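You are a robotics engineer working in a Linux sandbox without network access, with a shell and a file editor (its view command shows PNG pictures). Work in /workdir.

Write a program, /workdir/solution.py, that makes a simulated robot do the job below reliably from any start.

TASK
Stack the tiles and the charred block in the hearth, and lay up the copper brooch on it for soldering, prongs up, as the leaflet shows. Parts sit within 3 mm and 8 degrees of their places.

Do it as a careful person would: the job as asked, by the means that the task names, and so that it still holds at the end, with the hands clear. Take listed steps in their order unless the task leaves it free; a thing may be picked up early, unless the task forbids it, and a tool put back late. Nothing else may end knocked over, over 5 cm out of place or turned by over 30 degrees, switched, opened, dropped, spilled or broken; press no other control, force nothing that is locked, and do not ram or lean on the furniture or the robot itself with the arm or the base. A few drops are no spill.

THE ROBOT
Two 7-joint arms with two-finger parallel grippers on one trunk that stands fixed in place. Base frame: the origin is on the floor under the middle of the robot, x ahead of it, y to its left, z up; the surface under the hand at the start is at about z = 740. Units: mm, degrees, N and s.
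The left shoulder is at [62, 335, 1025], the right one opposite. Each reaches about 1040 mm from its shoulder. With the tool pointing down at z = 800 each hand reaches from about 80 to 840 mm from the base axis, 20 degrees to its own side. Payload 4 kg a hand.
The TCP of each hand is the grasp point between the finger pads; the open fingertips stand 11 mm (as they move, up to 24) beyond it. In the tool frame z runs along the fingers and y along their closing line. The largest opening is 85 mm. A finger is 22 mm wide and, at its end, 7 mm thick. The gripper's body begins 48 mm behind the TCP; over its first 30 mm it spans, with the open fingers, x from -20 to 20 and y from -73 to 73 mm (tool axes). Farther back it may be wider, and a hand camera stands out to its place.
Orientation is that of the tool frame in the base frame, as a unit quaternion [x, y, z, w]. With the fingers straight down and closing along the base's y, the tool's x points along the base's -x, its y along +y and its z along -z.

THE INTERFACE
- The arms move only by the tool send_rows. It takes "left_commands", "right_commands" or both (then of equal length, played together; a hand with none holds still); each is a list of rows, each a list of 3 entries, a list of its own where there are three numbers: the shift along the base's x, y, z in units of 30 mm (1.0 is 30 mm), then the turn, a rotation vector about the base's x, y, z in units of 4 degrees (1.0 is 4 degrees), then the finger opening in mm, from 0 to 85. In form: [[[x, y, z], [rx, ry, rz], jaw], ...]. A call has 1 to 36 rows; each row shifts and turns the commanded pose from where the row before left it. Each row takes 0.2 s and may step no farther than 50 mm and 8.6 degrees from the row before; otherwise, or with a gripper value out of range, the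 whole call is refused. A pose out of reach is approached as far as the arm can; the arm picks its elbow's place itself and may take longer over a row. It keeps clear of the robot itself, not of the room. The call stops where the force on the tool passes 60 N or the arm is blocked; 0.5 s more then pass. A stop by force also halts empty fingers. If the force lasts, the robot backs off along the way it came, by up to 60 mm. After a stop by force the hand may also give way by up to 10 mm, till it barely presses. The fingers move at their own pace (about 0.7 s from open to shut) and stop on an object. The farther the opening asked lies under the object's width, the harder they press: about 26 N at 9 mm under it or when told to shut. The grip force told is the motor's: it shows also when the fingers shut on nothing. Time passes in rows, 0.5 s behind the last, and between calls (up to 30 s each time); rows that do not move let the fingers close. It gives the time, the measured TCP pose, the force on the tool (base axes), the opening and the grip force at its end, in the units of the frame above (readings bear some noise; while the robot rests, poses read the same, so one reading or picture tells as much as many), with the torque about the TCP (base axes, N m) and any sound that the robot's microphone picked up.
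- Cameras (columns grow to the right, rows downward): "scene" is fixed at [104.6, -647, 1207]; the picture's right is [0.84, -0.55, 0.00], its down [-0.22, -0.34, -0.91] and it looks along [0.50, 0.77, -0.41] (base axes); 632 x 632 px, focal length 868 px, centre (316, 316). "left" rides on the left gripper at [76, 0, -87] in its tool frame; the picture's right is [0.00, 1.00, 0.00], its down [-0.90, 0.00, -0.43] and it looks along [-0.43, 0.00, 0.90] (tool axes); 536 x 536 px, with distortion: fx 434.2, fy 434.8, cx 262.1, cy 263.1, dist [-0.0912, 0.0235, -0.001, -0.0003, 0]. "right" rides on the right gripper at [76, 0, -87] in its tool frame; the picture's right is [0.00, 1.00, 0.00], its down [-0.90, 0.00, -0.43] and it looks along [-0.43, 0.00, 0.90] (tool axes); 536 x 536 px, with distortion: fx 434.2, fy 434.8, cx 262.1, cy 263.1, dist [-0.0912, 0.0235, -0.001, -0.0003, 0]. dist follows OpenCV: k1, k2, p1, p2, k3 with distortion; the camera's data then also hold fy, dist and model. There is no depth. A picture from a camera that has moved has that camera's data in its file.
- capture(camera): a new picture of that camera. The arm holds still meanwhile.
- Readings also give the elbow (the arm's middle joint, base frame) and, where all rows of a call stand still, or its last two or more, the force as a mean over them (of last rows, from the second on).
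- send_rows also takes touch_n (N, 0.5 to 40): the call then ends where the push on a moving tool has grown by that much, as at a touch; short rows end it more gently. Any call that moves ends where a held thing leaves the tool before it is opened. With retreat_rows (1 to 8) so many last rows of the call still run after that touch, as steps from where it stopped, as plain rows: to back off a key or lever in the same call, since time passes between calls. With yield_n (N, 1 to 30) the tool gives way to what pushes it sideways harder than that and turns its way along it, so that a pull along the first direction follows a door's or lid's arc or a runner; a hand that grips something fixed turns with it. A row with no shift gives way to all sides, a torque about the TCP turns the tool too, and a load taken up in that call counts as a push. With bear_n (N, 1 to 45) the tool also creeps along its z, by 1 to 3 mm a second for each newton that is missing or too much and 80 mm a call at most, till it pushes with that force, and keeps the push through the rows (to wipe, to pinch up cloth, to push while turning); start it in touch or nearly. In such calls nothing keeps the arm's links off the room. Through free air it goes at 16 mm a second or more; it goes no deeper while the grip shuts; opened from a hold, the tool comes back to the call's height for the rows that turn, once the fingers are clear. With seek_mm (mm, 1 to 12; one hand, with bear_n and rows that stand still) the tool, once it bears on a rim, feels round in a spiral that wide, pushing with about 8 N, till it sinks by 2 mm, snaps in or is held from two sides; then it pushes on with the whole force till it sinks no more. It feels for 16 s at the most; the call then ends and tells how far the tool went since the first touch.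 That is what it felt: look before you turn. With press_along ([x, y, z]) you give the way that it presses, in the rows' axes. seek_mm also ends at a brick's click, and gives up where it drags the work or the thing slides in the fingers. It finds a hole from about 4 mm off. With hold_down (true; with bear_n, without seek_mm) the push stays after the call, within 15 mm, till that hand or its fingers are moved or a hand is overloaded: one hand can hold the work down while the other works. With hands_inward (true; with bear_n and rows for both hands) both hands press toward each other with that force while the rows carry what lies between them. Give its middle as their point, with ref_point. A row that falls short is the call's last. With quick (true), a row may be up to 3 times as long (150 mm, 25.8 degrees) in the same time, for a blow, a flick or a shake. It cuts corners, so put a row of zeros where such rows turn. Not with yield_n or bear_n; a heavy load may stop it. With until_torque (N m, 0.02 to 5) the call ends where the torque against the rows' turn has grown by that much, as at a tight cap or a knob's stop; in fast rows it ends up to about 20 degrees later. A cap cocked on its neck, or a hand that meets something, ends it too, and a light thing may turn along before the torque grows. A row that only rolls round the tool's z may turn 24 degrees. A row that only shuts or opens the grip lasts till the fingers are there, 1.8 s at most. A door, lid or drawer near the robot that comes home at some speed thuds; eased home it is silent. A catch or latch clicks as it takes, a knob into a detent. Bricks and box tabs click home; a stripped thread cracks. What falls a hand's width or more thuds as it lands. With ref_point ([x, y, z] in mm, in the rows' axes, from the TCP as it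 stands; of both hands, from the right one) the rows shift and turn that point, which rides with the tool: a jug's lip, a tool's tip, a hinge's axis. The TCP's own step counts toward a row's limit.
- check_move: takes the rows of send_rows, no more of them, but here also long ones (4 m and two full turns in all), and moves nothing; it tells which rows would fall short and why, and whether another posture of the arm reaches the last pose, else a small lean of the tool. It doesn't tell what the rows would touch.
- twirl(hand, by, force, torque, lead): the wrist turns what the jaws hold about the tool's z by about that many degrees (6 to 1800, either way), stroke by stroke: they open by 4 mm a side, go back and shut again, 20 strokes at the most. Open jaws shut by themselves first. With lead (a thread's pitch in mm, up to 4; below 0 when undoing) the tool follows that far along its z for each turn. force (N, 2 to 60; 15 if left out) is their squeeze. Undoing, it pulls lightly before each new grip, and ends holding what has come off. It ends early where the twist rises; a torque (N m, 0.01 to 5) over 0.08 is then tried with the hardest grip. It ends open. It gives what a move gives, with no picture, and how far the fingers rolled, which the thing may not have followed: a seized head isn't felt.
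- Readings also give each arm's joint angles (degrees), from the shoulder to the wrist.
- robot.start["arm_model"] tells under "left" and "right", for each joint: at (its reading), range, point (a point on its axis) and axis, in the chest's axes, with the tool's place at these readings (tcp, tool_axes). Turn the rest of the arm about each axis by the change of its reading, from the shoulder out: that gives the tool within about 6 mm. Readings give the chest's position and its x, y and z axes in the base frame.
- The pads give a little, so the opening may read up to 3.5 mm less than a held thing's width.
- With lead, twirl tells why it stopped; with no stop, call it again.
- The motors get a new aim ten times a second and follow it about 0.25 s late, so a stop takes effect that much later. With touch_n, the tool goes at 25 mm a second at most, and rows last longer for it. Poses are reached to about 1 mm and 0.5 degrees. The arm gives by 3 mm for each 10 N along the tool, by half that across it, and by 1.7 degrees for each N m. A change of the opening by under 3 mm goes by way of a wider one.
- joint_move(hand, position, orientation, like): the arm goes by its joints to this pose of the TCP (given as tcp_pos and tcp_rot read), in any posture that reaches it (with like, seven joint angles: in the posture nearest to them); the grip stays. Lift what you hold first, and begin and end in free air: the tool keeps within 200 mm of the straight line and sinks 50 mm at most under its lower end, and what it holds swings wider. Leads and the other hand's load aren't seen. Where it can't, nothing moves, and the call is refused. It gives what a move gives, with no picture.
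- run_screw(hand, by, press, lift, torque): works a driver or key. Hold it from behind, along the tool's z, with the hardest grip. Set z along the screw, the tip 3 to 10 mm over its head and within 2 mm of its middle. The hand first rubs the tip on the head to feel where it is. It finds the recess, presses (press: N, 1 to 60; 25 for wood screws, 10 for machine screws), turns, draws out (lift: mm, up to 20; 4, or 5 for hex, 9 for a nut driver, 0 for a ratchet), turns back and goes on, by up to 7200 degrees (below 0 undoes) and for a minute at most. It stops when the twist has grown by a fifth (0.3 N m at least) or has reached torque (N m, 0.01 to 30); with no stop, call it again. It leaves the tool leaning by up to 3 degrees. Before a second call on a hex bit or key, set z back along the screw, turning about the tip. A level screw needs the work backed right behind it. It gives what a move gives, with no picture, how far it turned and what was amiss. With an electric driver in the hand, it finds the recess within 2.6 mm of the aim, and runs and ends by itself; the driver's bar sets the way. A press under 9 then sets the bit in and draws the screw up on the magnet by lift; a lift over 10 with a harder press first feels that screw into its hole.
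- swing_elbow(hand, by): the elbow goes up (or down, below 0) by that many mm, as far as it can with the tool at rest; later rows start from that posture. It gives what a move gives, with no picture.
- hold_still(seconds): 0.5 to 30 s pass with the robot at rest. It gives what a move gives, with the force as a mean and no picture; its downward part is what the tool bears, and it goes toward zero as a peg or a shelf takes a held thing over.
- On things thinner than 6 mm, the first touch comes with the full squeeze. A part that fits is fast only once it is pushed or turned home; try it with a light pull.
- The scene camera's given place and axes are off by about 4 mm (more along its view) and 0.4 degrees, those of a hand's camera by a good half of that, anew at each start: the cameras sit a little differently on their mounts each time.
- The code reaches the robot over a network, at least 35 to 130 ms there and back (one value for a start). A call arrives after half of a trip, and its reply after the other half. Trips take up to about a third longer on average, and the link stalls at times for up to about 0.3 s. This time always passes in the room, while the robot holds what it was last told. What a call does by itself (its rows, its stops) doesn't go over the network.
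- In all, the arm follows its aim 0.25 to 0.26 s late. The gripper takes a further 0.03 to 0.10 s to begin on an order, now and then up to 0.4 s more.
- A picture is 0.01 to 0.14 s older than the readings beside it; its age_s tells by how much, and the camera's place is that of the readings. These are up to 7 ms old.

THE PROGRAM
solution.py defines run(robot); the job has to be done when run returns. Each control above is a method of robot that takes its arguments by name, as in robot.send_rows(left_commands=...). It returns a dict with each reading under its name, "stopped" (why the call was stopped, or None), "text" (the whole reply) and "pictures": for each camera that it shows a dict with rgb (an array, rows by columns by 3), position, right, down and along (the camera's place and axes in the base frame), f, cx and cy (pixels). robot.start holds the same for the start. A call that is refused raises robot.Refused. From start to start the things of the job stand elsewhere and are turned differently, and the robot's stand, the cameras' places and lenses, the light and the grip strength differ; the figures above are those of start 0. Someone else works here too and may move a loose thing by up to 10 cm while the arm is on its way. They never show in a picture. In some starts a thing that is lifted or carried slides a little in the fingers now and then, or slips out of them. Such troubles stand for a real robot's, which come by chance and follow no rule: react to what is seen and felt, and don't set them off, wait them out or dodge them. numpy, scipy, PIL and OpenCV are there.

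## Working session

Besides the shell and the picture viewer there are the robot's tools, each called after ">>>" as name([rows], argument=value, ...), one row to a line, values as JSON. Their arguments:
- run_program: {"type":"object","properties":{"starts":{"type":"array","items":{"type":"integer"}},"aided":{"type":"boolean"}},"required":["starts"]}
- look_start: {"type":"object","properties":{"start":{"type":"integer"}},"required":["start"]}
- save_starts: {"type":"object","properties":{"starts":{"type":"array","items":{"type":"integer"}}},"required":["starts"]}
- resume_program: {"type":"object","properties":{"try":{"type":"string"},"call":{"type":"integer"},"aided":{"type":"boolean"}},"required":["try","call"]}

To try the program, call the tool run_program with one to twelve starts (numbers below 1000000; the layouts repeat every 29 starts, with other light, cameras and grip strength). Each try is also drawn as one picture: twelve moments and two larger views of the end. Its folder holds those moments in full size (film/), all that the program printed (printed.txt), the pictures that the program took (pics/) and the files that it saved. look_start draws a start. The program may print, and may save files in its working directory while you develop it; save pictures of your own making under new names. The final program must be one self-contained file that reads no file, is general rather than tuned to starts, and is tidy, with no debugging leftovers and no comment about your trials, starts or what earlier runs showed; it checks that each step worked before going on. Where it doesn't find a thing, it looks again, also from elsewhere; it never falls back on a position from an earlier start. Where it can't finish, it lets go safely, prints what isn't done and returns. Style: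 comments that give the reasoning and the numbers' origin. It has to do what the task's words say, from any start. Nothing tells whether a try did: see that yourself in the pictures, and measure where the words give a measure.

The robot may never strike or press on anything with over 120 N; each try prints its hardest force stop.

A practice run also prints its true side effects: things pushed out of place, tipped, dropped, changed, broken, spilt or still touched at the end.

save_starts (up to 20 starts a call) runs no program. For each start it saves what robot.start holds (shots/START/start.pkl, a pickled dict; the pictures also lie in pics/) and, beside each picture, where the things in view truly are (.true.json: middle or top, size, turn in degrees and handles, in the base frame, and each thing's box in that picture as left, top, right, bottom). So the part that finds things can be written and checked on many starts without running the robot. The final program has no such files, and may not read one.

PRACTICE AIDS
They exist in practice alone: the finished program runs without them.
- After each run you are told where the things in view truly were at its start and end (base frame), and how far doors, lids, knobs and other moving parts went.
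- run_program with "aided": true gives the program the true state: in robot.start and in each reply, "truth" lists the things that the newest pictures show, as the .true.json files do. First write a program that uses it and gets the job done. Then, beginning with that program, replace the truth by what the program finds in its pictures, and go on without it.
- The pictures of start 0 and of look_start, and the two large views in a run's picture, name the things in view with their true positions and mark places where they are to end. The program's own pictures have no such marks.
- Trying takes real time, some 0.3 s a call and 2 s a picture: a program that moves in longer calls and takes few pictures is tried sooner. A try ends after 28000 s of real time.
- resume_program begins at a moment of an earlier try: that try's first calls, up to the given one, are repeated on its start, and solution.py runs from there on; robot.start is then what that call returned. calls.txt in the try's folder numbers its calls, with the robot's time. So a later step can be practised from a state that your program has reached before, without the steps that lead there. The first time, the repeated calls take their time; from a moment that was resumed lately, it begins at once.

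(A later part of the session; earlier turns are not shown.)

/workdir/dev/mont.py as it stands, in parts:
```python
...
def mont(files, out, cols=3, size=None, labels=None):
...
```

View /workdir/view/a.png

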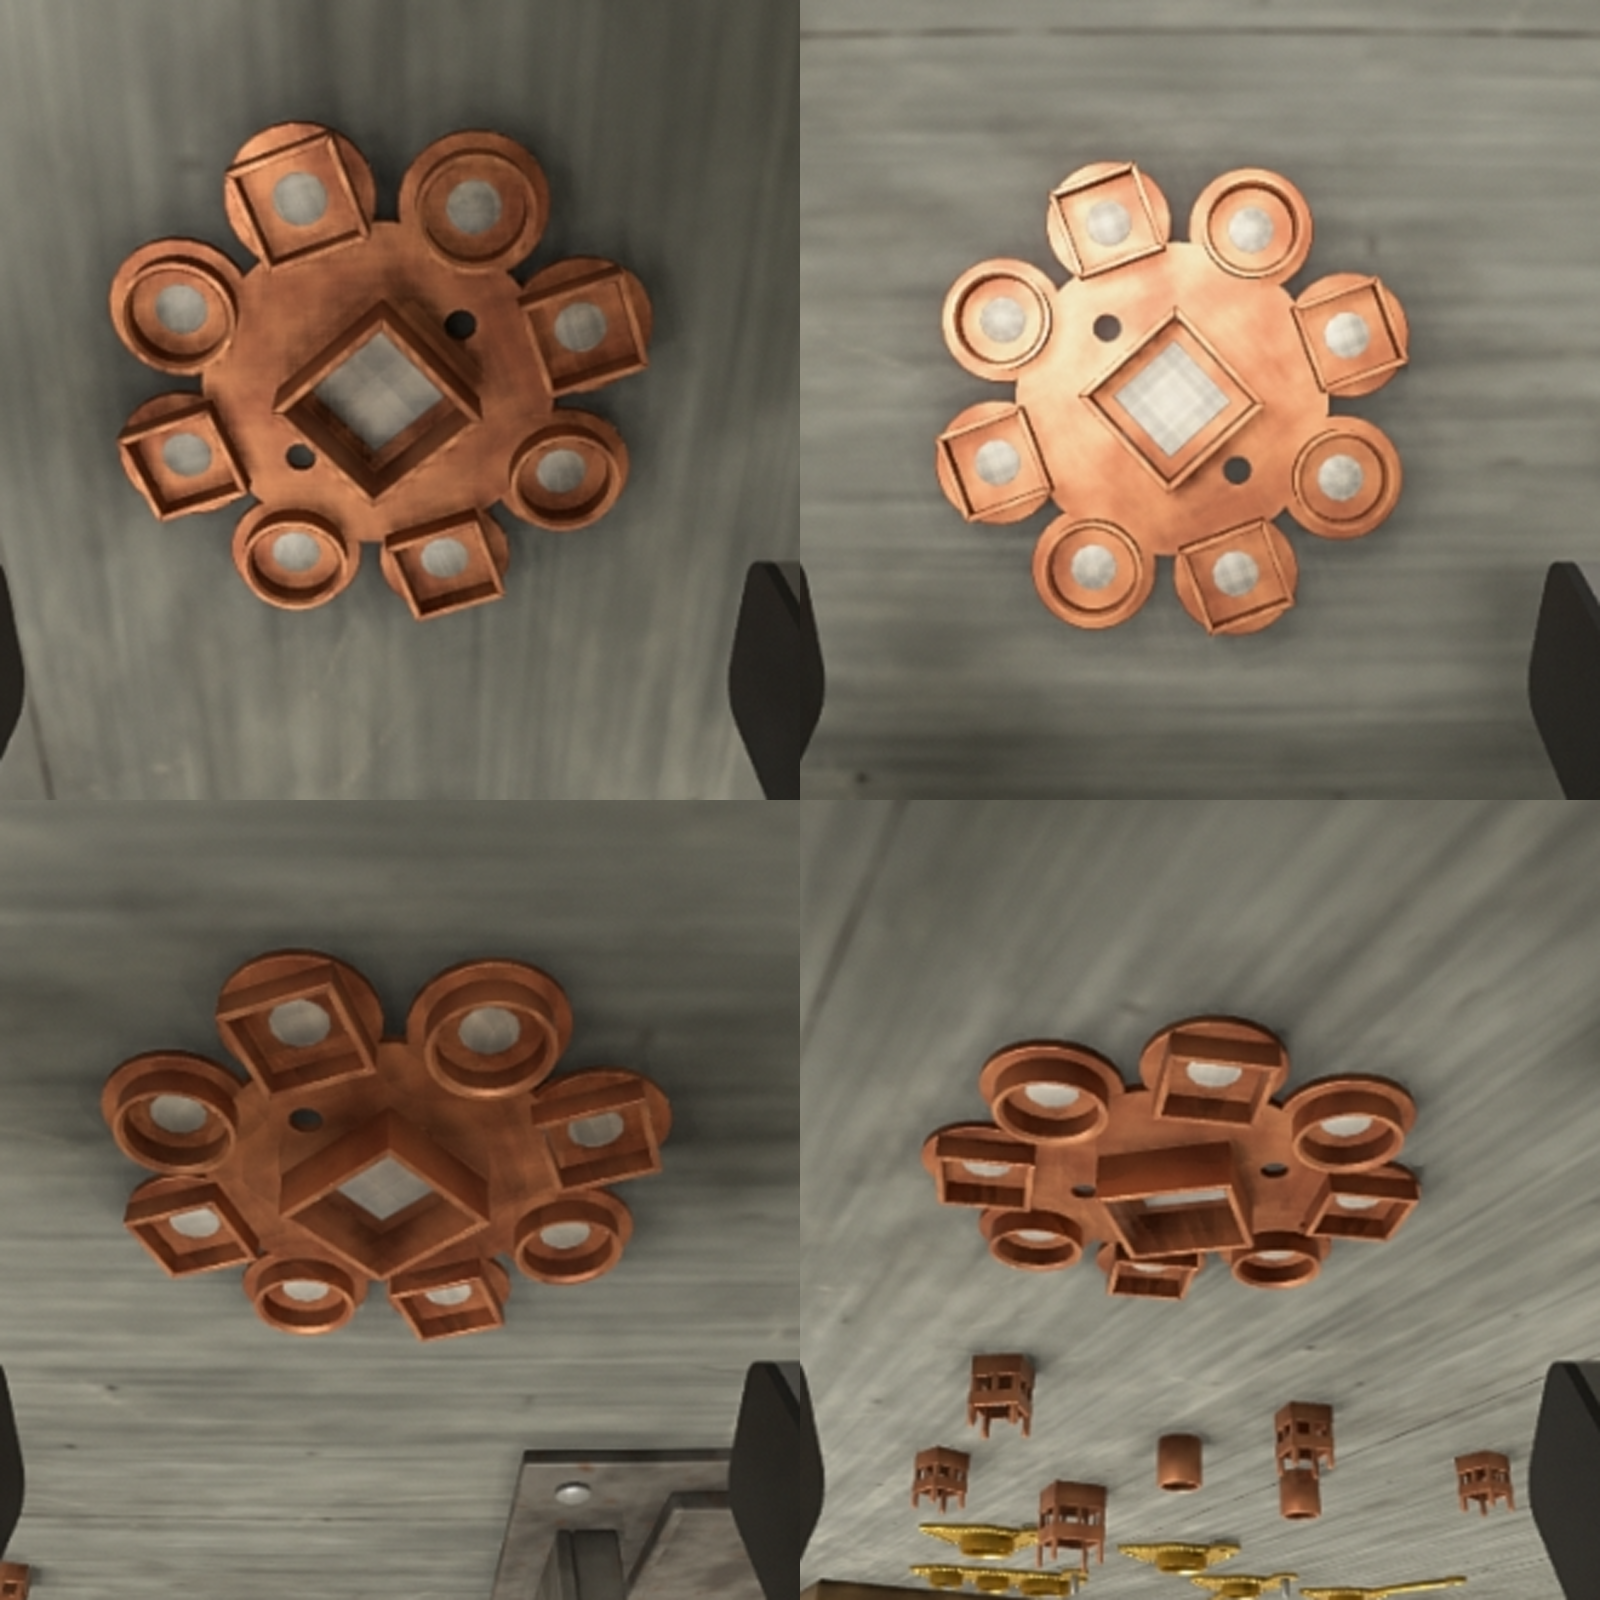

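View /workdir/view/b.png

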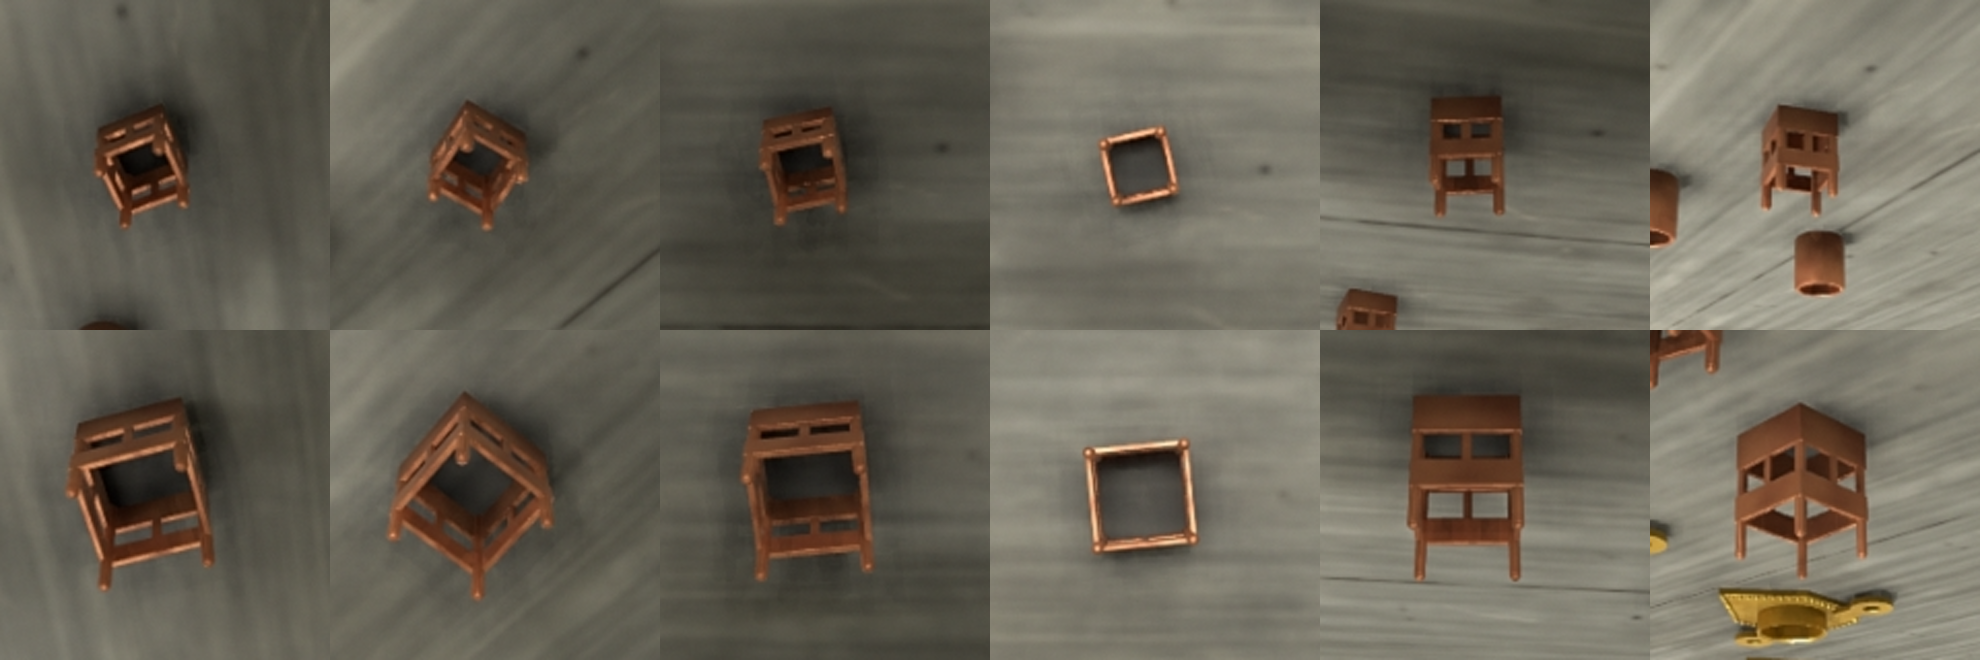

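```bash
cd /workdir; cat > dev/geo.py <<'E'
import numpy as np, cv2, pickle, glob
from scipy.spatial.transform import Rotation as Rot
np.set_printoptions(suppress=True,precision=3,linewidth=200)
class Cam:
    def __init__(s,p,mount=None):
        s.rgb=p['rgb']; A=np.c_[p['right'],p['down'],p['along']]
        s.R=Rot.from_matrix(A).as_matrix(); s.t=np.array(p['position'],float)
        s.f=np.array([p['f'],p.get('fy',p['f'])]); s.c=np.array([p['cx'],p['cy']]); s.d=np.array(p.get('dist',[0]*5))
        if mount is not None:
            s.t=s.t+s.R@mount[:3]; s.R=s.R@Rot.from_rotvec(mount[3:],degrees=True).as_matrix()
    def proj(s,P):
        q=(P-s.t)@s.R; x=q[...,0]/q[...,2]; y=q[...,1]/q[...,2]; r=x*x+y*y; k1,k2,p1,p2,k3=s.d
        g=1+r*(k1+r*(k2+r*k3))
        return np.stack([x*g+2*p1*x*y+p2*(r+2*x*x),y*g+p1*(r+2*y*y)+2*p2*x*y],-1)*s.f+s.c
    def ray(s,uv):
        n=cv2.undistortPoints(np.array(uv,float).reshape(-1,1,2),np.array([[s.f[0],0,s.c[0]],[0,s.f[1],s.c[1]],[0,0,1]]),s.d).reshape(-1,2)
        return np.c_[n,np.ones(len(n))]@s.R.T
    def back(s,uv,z):
        d=s.ray(uv); return s.t+d*((z-s.t[2])/d[:,2])[:,None]
    def ortho(s,c,yaw,z,half,k):
        u=np.arange(-half[0]*k,half[0]*k+1)/k; v=np.arange(half[1]*k,-half[1]*k-1,-1)/k
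        U,V=np.meshgrid(u,v); a=np.radians(yaw)
        P=np.stack([c[0]+U*np.cos(a)-V*np.sin(a),c[1]+U*np.sin(a)+V*np.cos(a),np.full(U.shape,z)],-1)
        m=s.proj(P).astype(np.float32)
        return cv2.remap(s.rgb,m[...,0],m[...,1],cv2.INTER_CUBIC)[:,:,::-1].copy()
def load(run,pat='*'): return [pickle.load(open(f,'rb')) for f in sorted(glob.glob(f'runs/{run}/snap_*{pat}.pkl'))]
def grid(im,half,k,step):
    for u in np.arange(-(half[0]//step)*step,half[0]+1,step):
        x=int(round((u+half[0])*k)); cv2.line(im,(x,0),(x,12),(0,255,255)); cv2.putText(im,'%g'%u,(x-8,24),0,.4,(0,255,255))
        for v in np.arange(-(half[1]//step)*step,half[1]+1,step):
            y=int(round((half[1]-v)*k)); cv2.circle(im,(x,y),1,(255,255,0),-1); cv2.putText(im,'%g'%v,(2,y+4),0,.4,(0,255,255))
    return im
E
python3 - <<'E'
import sys; sys.path.insert(0,'dev')
from geo import *; from mont import mont
from scipy.optimize import least_squares
H=load('004_start0','hearth')
# rivets: bright blobs near predicted
c=Cam(H[0]); g=cv2.cvtColor(c.rgb,cv2.COLOR_RGB2GRAY)
a=grid(c.ortho([655,90],-90,743,(110,80),5),(110,80),5,10)
P=load('004_start0','plate')
b=grid(Cam(P[4]).ortho([502,-55],42,742,(45,45),9),(45,45),9,5)
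mont([a,b],'view/a.png',2)
E
```

```text
(no output)
```

View /workdir/view/a.png

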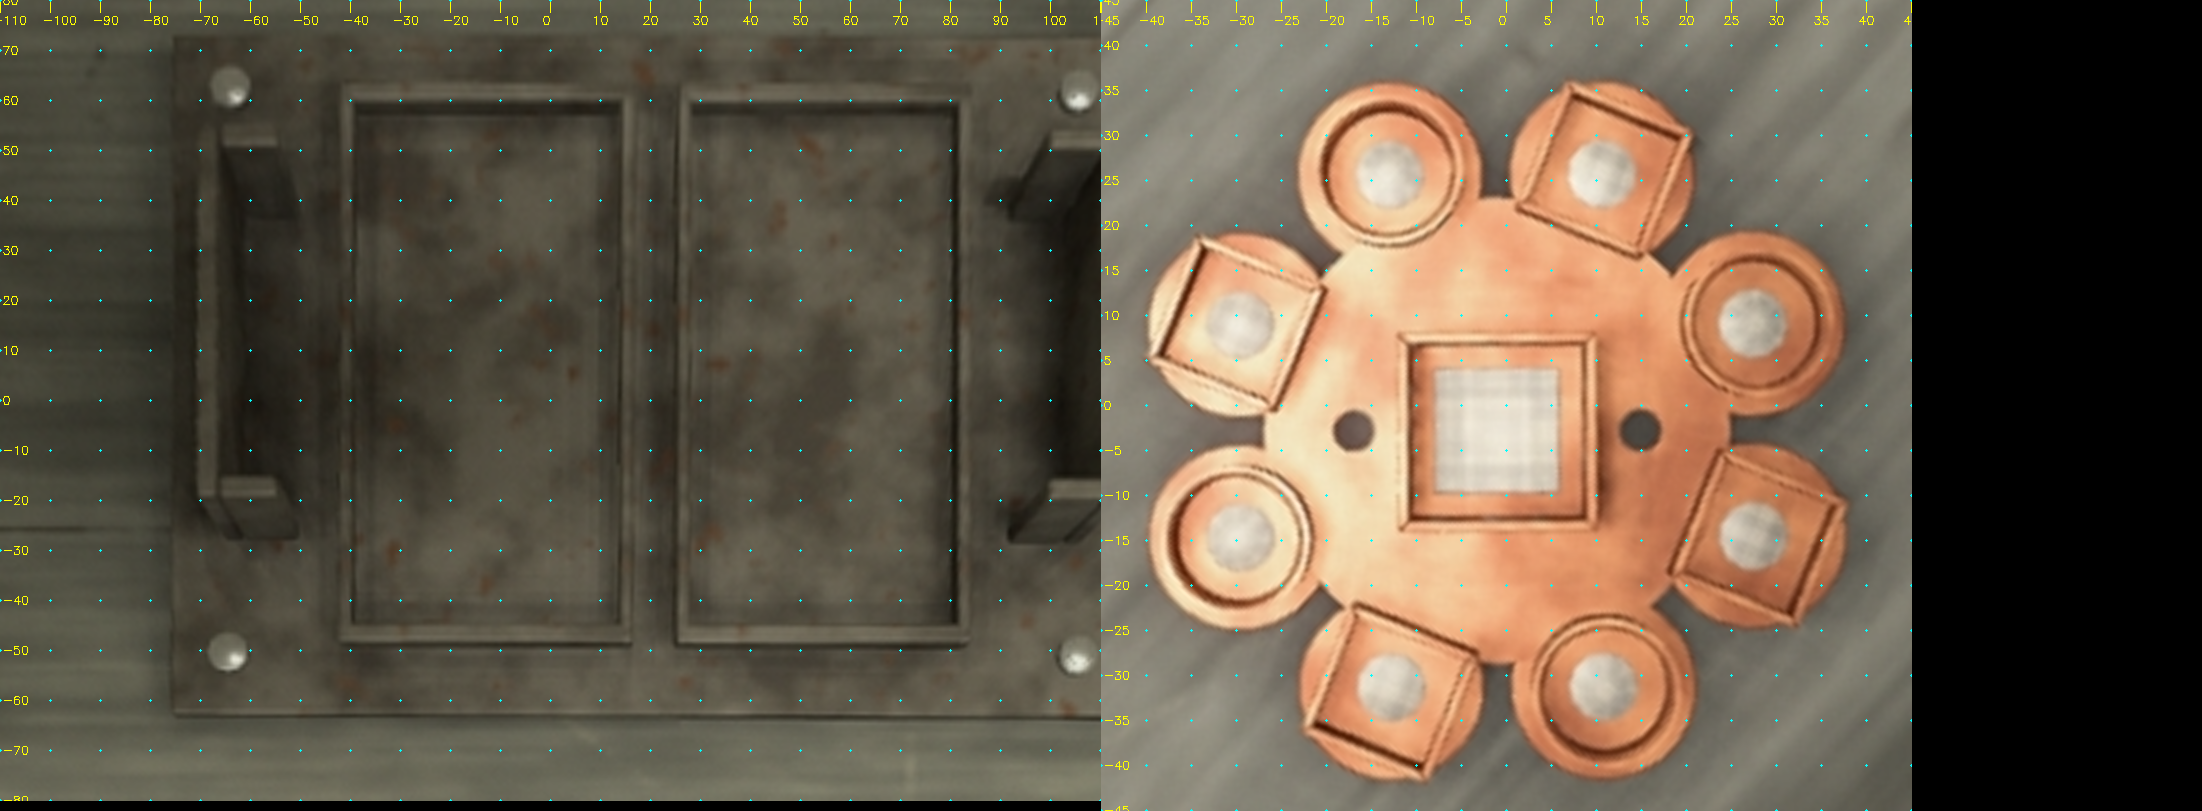

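```bash
cd /workdir; cat > dev/edge.py <<'E'
from geo import *
from scipy.ndimage import map_coordinates
def rz(a):
    c,s=np.cos(np.radians(a)),np.sin(np.radians(a)); return np.array([[c,-s,0],[s,c,0],[0,0,1.]])
class Solid:
    def __init__(s,round,outer,z,at=(0,0),yaw=0,inner=None,n=None,skip=''):
        s.round=round; s.outer=np.ones(2)*outer; s.inner=None if inner is None else np.ones(2)*inner; s.z=z; s.at=np.array([*at,0.]); s.R=rz(yaw); s.n=n; s.skip=skip
    def span(s,o,d,h):
        o=o[:,:2]/h; d=d[:,:2]/h
        if s.round:
            a=(d*d).sum(1)+1e-12; b=(o*d).sum(1); q=b*b-a*((o*o).sum(1)-1); r=np.sqrt(np.maximum(q,0))
            return np.where(q>0,(-b-r)/a,np.inf),np.where(q>0,(-b+r)/a,-np.inf)
        d=np.where(abs(d)<1e-9,1e-9,d); a,b=(-1-o)/d,(1-o)/d
        return np.minimum(a,b).max(1),np.maximum(a,b).min(1)
    def hides(s,P,eye,e=0.08):
        if s.z[1]<=s.z[0]: return np.zeros(len(P),bool)
        o=(P-s.at)@s.R; d=(eye-P)@s.R; dz=np.where(abs(d[:,2])<1e-9,1e-9,d[:,2])
        a,b=(s.z[0]+e-o[:,2])/dz,(s.z[1]-e-o[:,2])/dz
        t0,t1=s.span(o,d,s.outer-e); t0=np.maximum(np.maximum(t0,np.minimum(a,b)),0); t1=np.minimum(np.minimum(t1,np.maximum(a,b)),1)
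        hit=t0<t1
        if s.inner is not None:
            i0,i1=s.span(o,d,s.inner+e); hit&=~((i0<=t0)&(t1<=i1))
        return hit
    def holds(s,P,e=0.02):
        o=(P-s.at)@s.R
        size=lambda h:(np.linalg.norm if s.round else lambda v,axis:abs(v).max(axis))(o[:,:2]/h,axis=1)
        r=(size(s.outer+e)<1)&(o[:,2]>s.z[0])&(o[:,2]<s.z[1])
        return r if s.inner is None else r&(size(s.inner-e)>1)
    def edges(s,eye):
        P=[];T=[];Z=[];L=[]
        nx,ny,nz=s.n
        for nm,h in (('o',s.outer),('i',s.inner)):
            if h is None: continue
            if s.round:
                a=(np.arange(nx)+.5)*2*np.pi/nx; p=np.c_[np.cos(a),np.sin(a)]*h; t=np.c_[-np.sin(a),np.cos(a)]
                e=((eye-s.at)@s.R)[:2]; b=np.arctan2(e[1],e[0]); w=np.arccos(min(1,h[0]/np.linalg.norm(e)))
                v=np.array([[np.cos(b+k*w),np.sin(b+k*w)] for k in(-1,1)])*h if nm=='o' else []
            else:
                u=(np.arange(nx)+1)/(nx+1)*2-1; w=(np.arange(ny)+1)/(ny+1)*2-1
                p=np.r_[np.c_[u,u*0+1],np.c_[u,u*0-1],np.c_[w*0+1,w],np.c_[w*0-1,w]]*h; t=np.r_[np.tile([1,0],(2*nx,1)),np.tile([0,1],(2*ny,1))]
                v=np.array([[1,1],[1,-1],[-1,1],[-1,-1]])*h
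            for lv,z,dz in (('t',s.z[1],-.05),('b',s.z[0],.05)):
                if nm+lv in s.skip or (lv=='b' and s.z[0]==s.z[1]): continue
                P.append(np.c_[p,np.full(len(p),z)]); T.append(np.c_[t,np.zeros(len(p))]); Z+= [dz if s.z[0]<s.z[1] else .05]*len(p); L+=[nm+lv]*len(p)
            if nm+'v' in s.skip: continue
            for q in v:
                for k in range(nz):
                    P.append([[*q,s.z[0]+(k+1)/(nz+1)*(s.z[1]-s.z[0])]]); T.append([[0,0,1]]); Z.append(0); L.append(nm+'v')
        if not P: return np.zeros((0,3)),np.zeros((0,3)),np.zeros(0),[]
        return np.concatenate(P)@s.R.T+s.at,np.concatenate(T)@s.R.T,np.array(Z),L
def samples(solids,eye,vis=True):
    E=[s.edges(eye) for s in solids]
    P=np.concatenate([e[0] for e in E]);T=np.concatenate([e[1] for e in E]);Z=np.concatenate([e[2] for e in E])
    if not vis: return P
    own=np.concatenate([[i]*len(e[0]) for i,e in enumerate(E)]); ok=np.ones(len(P),bool)
    for i,s in enumerate(solids):
        ok&=~(s.holds(P+np.c_[0*Z,0*Z,Z])&(own!=i))&~s.hides(P,eye)
    return P,T,ok,[f'{i}{l}' for i,e in enumerate(E) for l in e[3]]
def feat(rgb,sig=0.7):
    return cv2.GaussianBlur(np.sqrt(rgb.astype(np.float32)+4),(0,0),sig)
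def search(img,uv,n,w):
    k=np.arange(-w-1,w+1.01,.5); q=(uv[:,None]+n[:,None]*k[None,:,None]); t=np.c_[-n[:,1],n[:,0]][:,None]
    pr=sum(np.stack([map_coordinates(img[...,c],[(q+t*j)[...,1],(q+t*j)[...,0]],order=1,mode='nearest') for c in range(3)],-1) for j in(-1,0,1))/3
    g=np.linalg.norm(pr[:,2:]-pr[:,:-2],axis=2); k=k[1:-1]
    pk=(g[:,1:-1]>g[:,:-2])&(g[:,1:-1]>=g[:,2:]); sc=np.where(pk,g[:,1:-1]*np.exp(-.5*(k[1:-1]/(w*.6))**2),0)
    j=sc.argmax(1)+1; i=np.arange(len(uv)); a,b,c=g[i,j-1],g[i,j],g[i,j+1]
    return k[j]+.25*(a-c)/np.minimum(a-2*b+c,-1e-6)*(sc.max(1)>0),np.where(sc.max(1)>0,b,0)
FING=np.zeros((536,536),np.uint8)
cv2.fillPoly(FING,[np.array([[0,400],[62,326],[108,326],[118,385],[70,536],[0,536]]),np.array([[536,410],[455,326],[408,326],[400,385],[465,536],[536,536]])],1)
def bundle(pics,build,par,free,pose,ws=(6,4,3,2,2,1.5,1.5),cam=None,verbose=True):
    par=dict(par); imgs=[feat(p['rgb']) for p in pics]
    def getcam(i,q):
        h=pics[i]['hand'][0]; c=Cam(pics[i],np.array([q[f'{h}{k}'] for k in range(6)]))
        if cam: cam(c,i,q)
        return c
    for w in ws:
        S=build(par); obs=[]
        for i in range(len(pics)):
            c=getcam(i,par); R,t=pose(i,par); eye=(c.t-t)@R
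            P,T,ok,L=samples(S,eye); uv=c.proj(P@R.T+t); d=c.proj((P+T*.05)@R.T+t)-uv; ln=np.linalg.norm(d,axis=1); n=np.c_[-d[:,1],d[:,0]]/ln[:,None]
            ok&=(uv>4).all(1)&(uv<531).all(1); ok[ok]&=FING[uv[ok,1].astype(int),uv[ok,0].astype(int)]==0
            off,st=search(imgs[i],uv[ok],n[ok],w); obs.append((eye,ok,n[ok],uv[ok]+n[ok]*off[:,None],st,np.array(L)[ok]))
        def res(q):
            S=build(q); out=[]
            for i,(eye,ok,n,tg,st,L) in enumerate(obs):
                R,t=pose(i,q); out.append(((getcam(i,q).proj(samples(S,eye,False)[ok]@R.T+t)-tg)*n).sum(1))
            return np.concatenate(out)
        r=res(par); J=np.stack([(res({**par,k:par[k]+1e-3})-r)/1e-3 for k in free],1); st=np.concatenate([o[4] for o in obs]); dx=np.zeros(len(free))
        for it in range(8):
            e=r+J@dx; W=np.minimum(st/np.median(st),1.5)/(1+(e/(w/4))**2)
            Hh=J.T@(J*W[:,None])+np.eye(len(free))*.3; dx=-np.linalg.solve(Hh,J.T@(W*r))
        for k,v in zip(free,dx): par[k]+=v
    e=res(par)
    if verbose:
        sd=np.sqrt(np.diag(np.linalg.inv(Hh)))*.5
        print('n',len(e),'med',np.median(abs(e[st>0])).round(3),' '.join(f'{k}={par[k]:.2f}' + (f'({s:.2f})' if s>.04 else '') for k,s in zip(free,sd)))
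    return par,getcam
def draw(c,S,R,t,k=3,crop=None):
    P,T,ok,L=samples(S,(c.t-t)@R); uv=c.proj(P[ok]@R.T+t)
    a=np.maximum(uv.min(0)-12,0).astype(int); b=np.minimum(uv.max(0)+12,536).astype(int)
    if crop: k=crop/max(b-a)
    im=cv2.resize(c.rgb[a[1]:b[1],a[0]:b[0],::-1],None,fx=k,fy=k,interpolation=cv2.INTER_CUBIC)
    for p in (uv-a+.5)*k-.5: cv2.circle(im,(int(p[0]*16),int(p[1]*16)),16,(255,255,0),-1,cv2.LINE_AA,4)
    return im
M0={f'{h}{k}':0. for h in 'lr' for k in range(6)}
E
cat > dev/f1.py <<'E'
from edge import *; from mont import mont
H=load('004_start0','hearth')+load('003_start0','hearth')
def hearth(q):
    S=[Solid(False,(q['bx'],q['by']),(0,q['bz']),n=(30,24,0))]
    for s in(-1,1):
        S.append(Solid(False,(q['ox'],q['oy']),(q['bz'],q['rz']),(s*q['px'],0),inner=(q['ix'],q['iy']),n=(10,20,0)))
        S.append(Solid(False,((q['w1']-q['w0'])/2,q['c1']),(q['bz'],q['wz']),(s*(q['w1']+q['w0'])/2,0),n=(0,14,4)))
        for t in(-1,1):
            S.append(Solid(False,((q['w0']-q['cx'])/2,(q['c1']-q['c0'])/2),(q['bz'],q['wz']),(s*(q['w0']+q['cx'])/2,t*(q['c1']+q['c0'])/2),n=(3,1,4)))
            S.append(Solid(True,q['vr'],(q['vz'],q['vz']),(s*q['vx'],t*q['vy']),n=(12,0,0)))
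    return S
par=dict(M0,x=660,y=69,a=-90.,z=740.,bx=96.,by=68.,bz=3.,ox=29.,oy=55.,ix=26.,iy=52.,px=33.5,rz=7.,w0=81.5,w1=85.,c0=30.5,c1=34.,cx=71.,wz=26.,vr=4.,vz=3.5,vx=85.,vy=57.)
pose=lambda i,q:(rz(q['a']),np.array([q['x'],q['y'],q['z']]))
if __name__=='__main__':
    par,gc=bundle(H,hearth,par,['x','y','a']+list(M0),pose,ws=(10,8,6,4))
    free=[k for k in par if k!='z']
    par,gc=bundle(H,hearth,par,free,pose,ws=(5,4,3,3,2,2,2,1.5))
    pickle.dump(par,open('dev/hearth.pkl','wb'))
    mont([draw(gc(i,par),hearth(par),*pose(i,par),crop=800) for i in(1,3,8,10)],'view/a.png',2)
E
time python3 dev/f1.py
```

```text
n 11864 med 0.628 x=660.45 y=70.26 a=-90.00 l0=1.05 l1=-1.64 l2=0.48 l3=-0.30 l4=0.01 l5=-0.19 r0=1.21(0.08) r1=-2.30(0.08) r2=-0.99 r3=-0.06 r4=0.43 r5=-0.03
n 13998 med 0.436 l0=0.85(0.04) l1=-1.88 l2=4.61(0.07) l3=-0.24 l4=0.06 l5=-0.09 r0=5.14(0.10) r1=-2.33(0.09) r2=3.87(0.08) r3=0.08 r4=-0.34 r5=-0.06 x=660.39 y=70.73 a=-90.06 bx=94.95 by=67.26 bz=1.95(0.05) ox=27.68 oy=53.41 ix=27.68 iy=53.41 px=33.23 rz=2.04(0.05) w0=80.87 w1=84.38 c0=30.09 c1=33.48 cx=69.90 wz=23.46(0.06) vr=3.63 vz=2.78(0.07) vx=83.57 vy=55.70
real	0m12.690s
user	0m13.580s
sys	0m0.136s
```

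View /workdir/view/a.png

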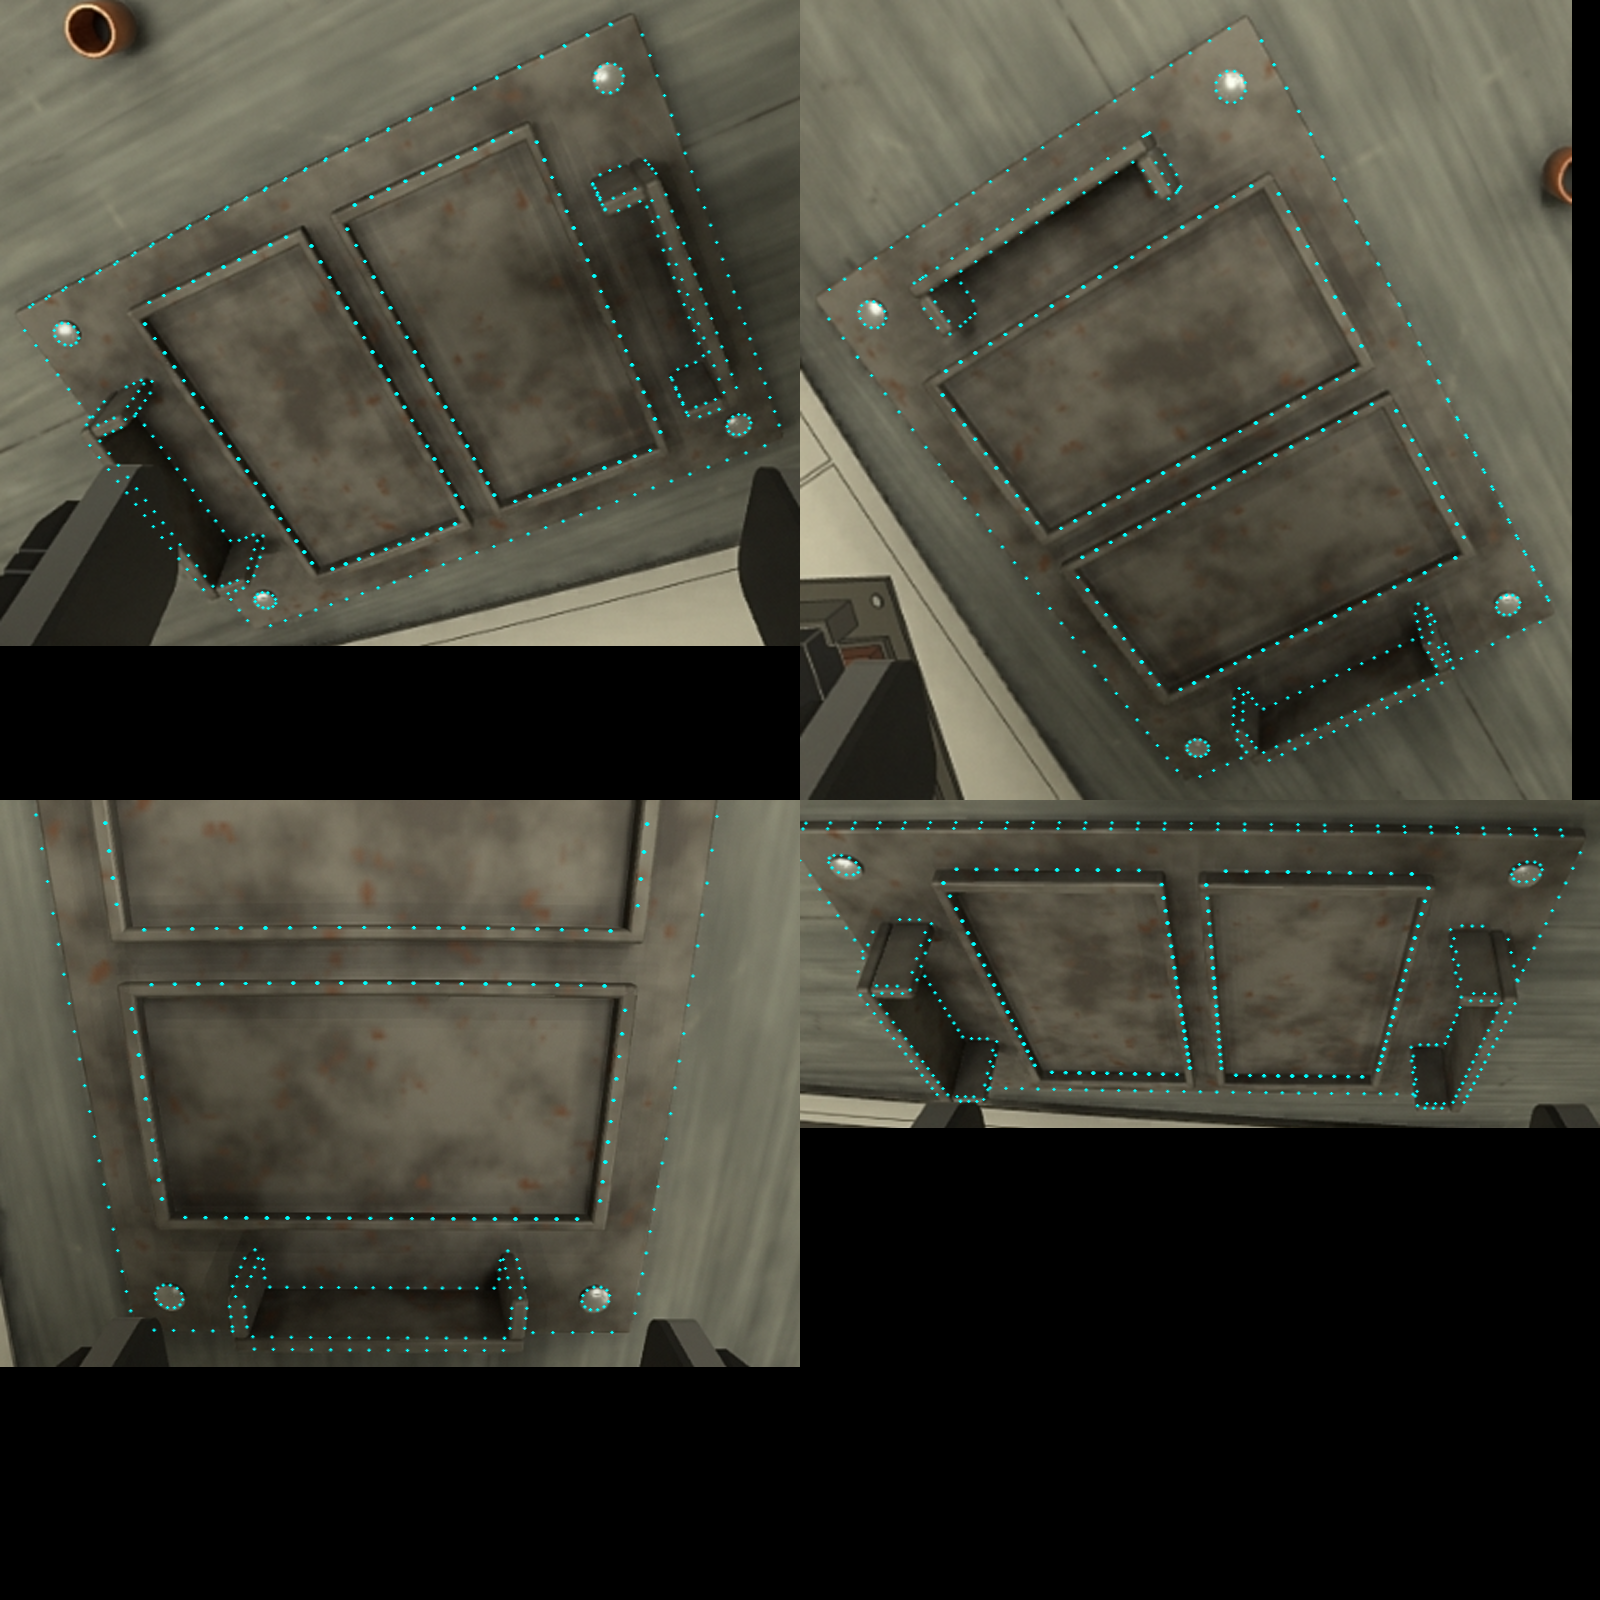

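```bash
cd /workdir; cat > dev/f2.py <<'E'
from edge import *; from mont import mont
H=load('004_start0','plate')
def plate(q,pads=False):
    S=[]
    for k in range(8):
        a=22.5+45*k; at=q['R']*np.array([np.cos(np.radians(a)),np.sin(np.radians(a))])
        S.append(Solid(True,q['pr'],(q['pz'],q['pz']),at,n=(20,0,0)))
        S.append(Solid(True,q['lr'],(0,q['t']),at,n=(30,0,0)))
        sk='otitobibovivot' if pads else ''
        if k%2==0: S.append(Solid(True,q['ro'],(q['t'],q['rz']),at,inner=q['ri'],n=(24,0,1),skip=sk))
        else: S.append(Solid(False,q['so'],(q['t'],q['sz']),at,a,inner=q['si'],n=(6,6,1),skip=sk))
    S.append(Solid(True,q['dr'],(0,q['t']),n=(120,0,0)))
    S.append(Solid(False,q['co'],(q['t'],q['cz']),inner=q['ci'],n=(10,10,3),skip=sk))
    S.append(Solid(False,q['cp'],(q['pz'],q['pz']),n=(8,8,0)))
    for s in(-1,1): S.append(Solid(True,q['hr'],(q['t'],q['t']),(s*q['hx'],0),n=(12,0,0)))
    return S
par=dict(M0,x=502,y=-55,a=42.,z=740.,R=31.,pr=3.7,pz=1.6,lr=10.2,t=1.4,ro=7.9,ri=7.1,rz=5.5,so=7.4,si=6.6,sz=5.5,dr=26.,co=10.5,ci=9.6,cz=10.,cp=7.,hr=2.3,hx=16.)
par.update(r0=1.2,r1=-2.3,r2=-1,r4=.4)
pose=lambda i,q:(rz(q['a']),np.array([q['x'],q['y'],q['z']]))
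Rm=[f'r{k}' for k in range(6)]
if __name__=='__main__':
    f=lambda q:plate(q,True)
    par,gc=bundle(H,f,par,['x','y','a']+Rm,pose,ws=(14,10,8,6,4))
    par,gc=bundle(H,f,par,['x','y','a','z','R','pr','pz','lr','t','dr','cp','hr','hx']+Rm,pose,ws=(4,3,3,2,2))
    def cam(c,i,q): c.t=c.t+[q[f'dx{i}'],q[f'dy{i}'],q[f'dz{i}']]
    D=[f'd{a}{i}' for i in range(len(H)) for a in 'xyz']; par.update({k:0. for k in D})
    par,gc=bundle(H,f,par,D,pose,ws=(3,2,2),cam=cam)
    par,gc=bundle(H,plate,par,'R pr pz lr t ro ri rz so si sz dr co ci cz cp hr hx'.split(),pose,ws=(2,1.5,1.5,1.5,1.5,1.5),cam=cam)
    pickle.dump(par,open('dev/plate.pkl','wb'))
    mont([draw(gc(i,par),plate(par),*pose(i,par),crop=900) for i in(1,5)],'view/a.png',2)
E
time python3 dev/f2.py
```

```text
n 2877 med 0.343 x=502.11 y=-55.26 a=42.86(0.06) r0=0.56(0.08) r1=-1.93(0.07) r2=-0.50 r3=-0.30 r4=0.62 r5=-0.58(0.05)
n 2974 med 0.197 x=502.19 y=-55.23 a=42.65(0.05) z=742.07 R=30.07(0.08) pr=3.66 pz=0.22 lr=9.95 t=0.00 dr=25.25(0.07) cp=6.69 hr=2.19(0.91) hx=15.55(0.91) r0=0.82(0.07) r1=-0.20(0.09) r2=3.50(0.40) r3=0.21 r4=0.54 r5=-0.37(0.05)
n 2958 med 0.164 dx0=-0.06 dy0=-0.02 dz0=0.01(0.06) dx1=0.06 dy1=0.17 dz1=0.25(0.06) dx2=0.01 dy2=-0.06 dz2=-0.01(0.06) dx3=0.02 dy3=0.01 dz3=0.10(0.06) dx4=-0.04 dy4=0.03 dz4=-0.04(0.06) dx5=0.07(0.06) dy5=-0.10 dz5=-0.15(0.06) dx6=0.23(0.05) dy6=-0.32(0.10) dz6=-0.29(0.08)
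n 8423 med 0.233 R=30.09 pr=3.65 pz=0.22 lr=9.94 t=0.11 ro=7.95 ri=6.92 rz=4.03 so=7.28 si=6.33 sz=3.90 dr=25.28 co=10.30 ci=9.25 cz=7.92 cp=6.70 hr=2.18 hx=15.54
real	0m7.600s
user	0m9.157s
sys	0m0.063s
```

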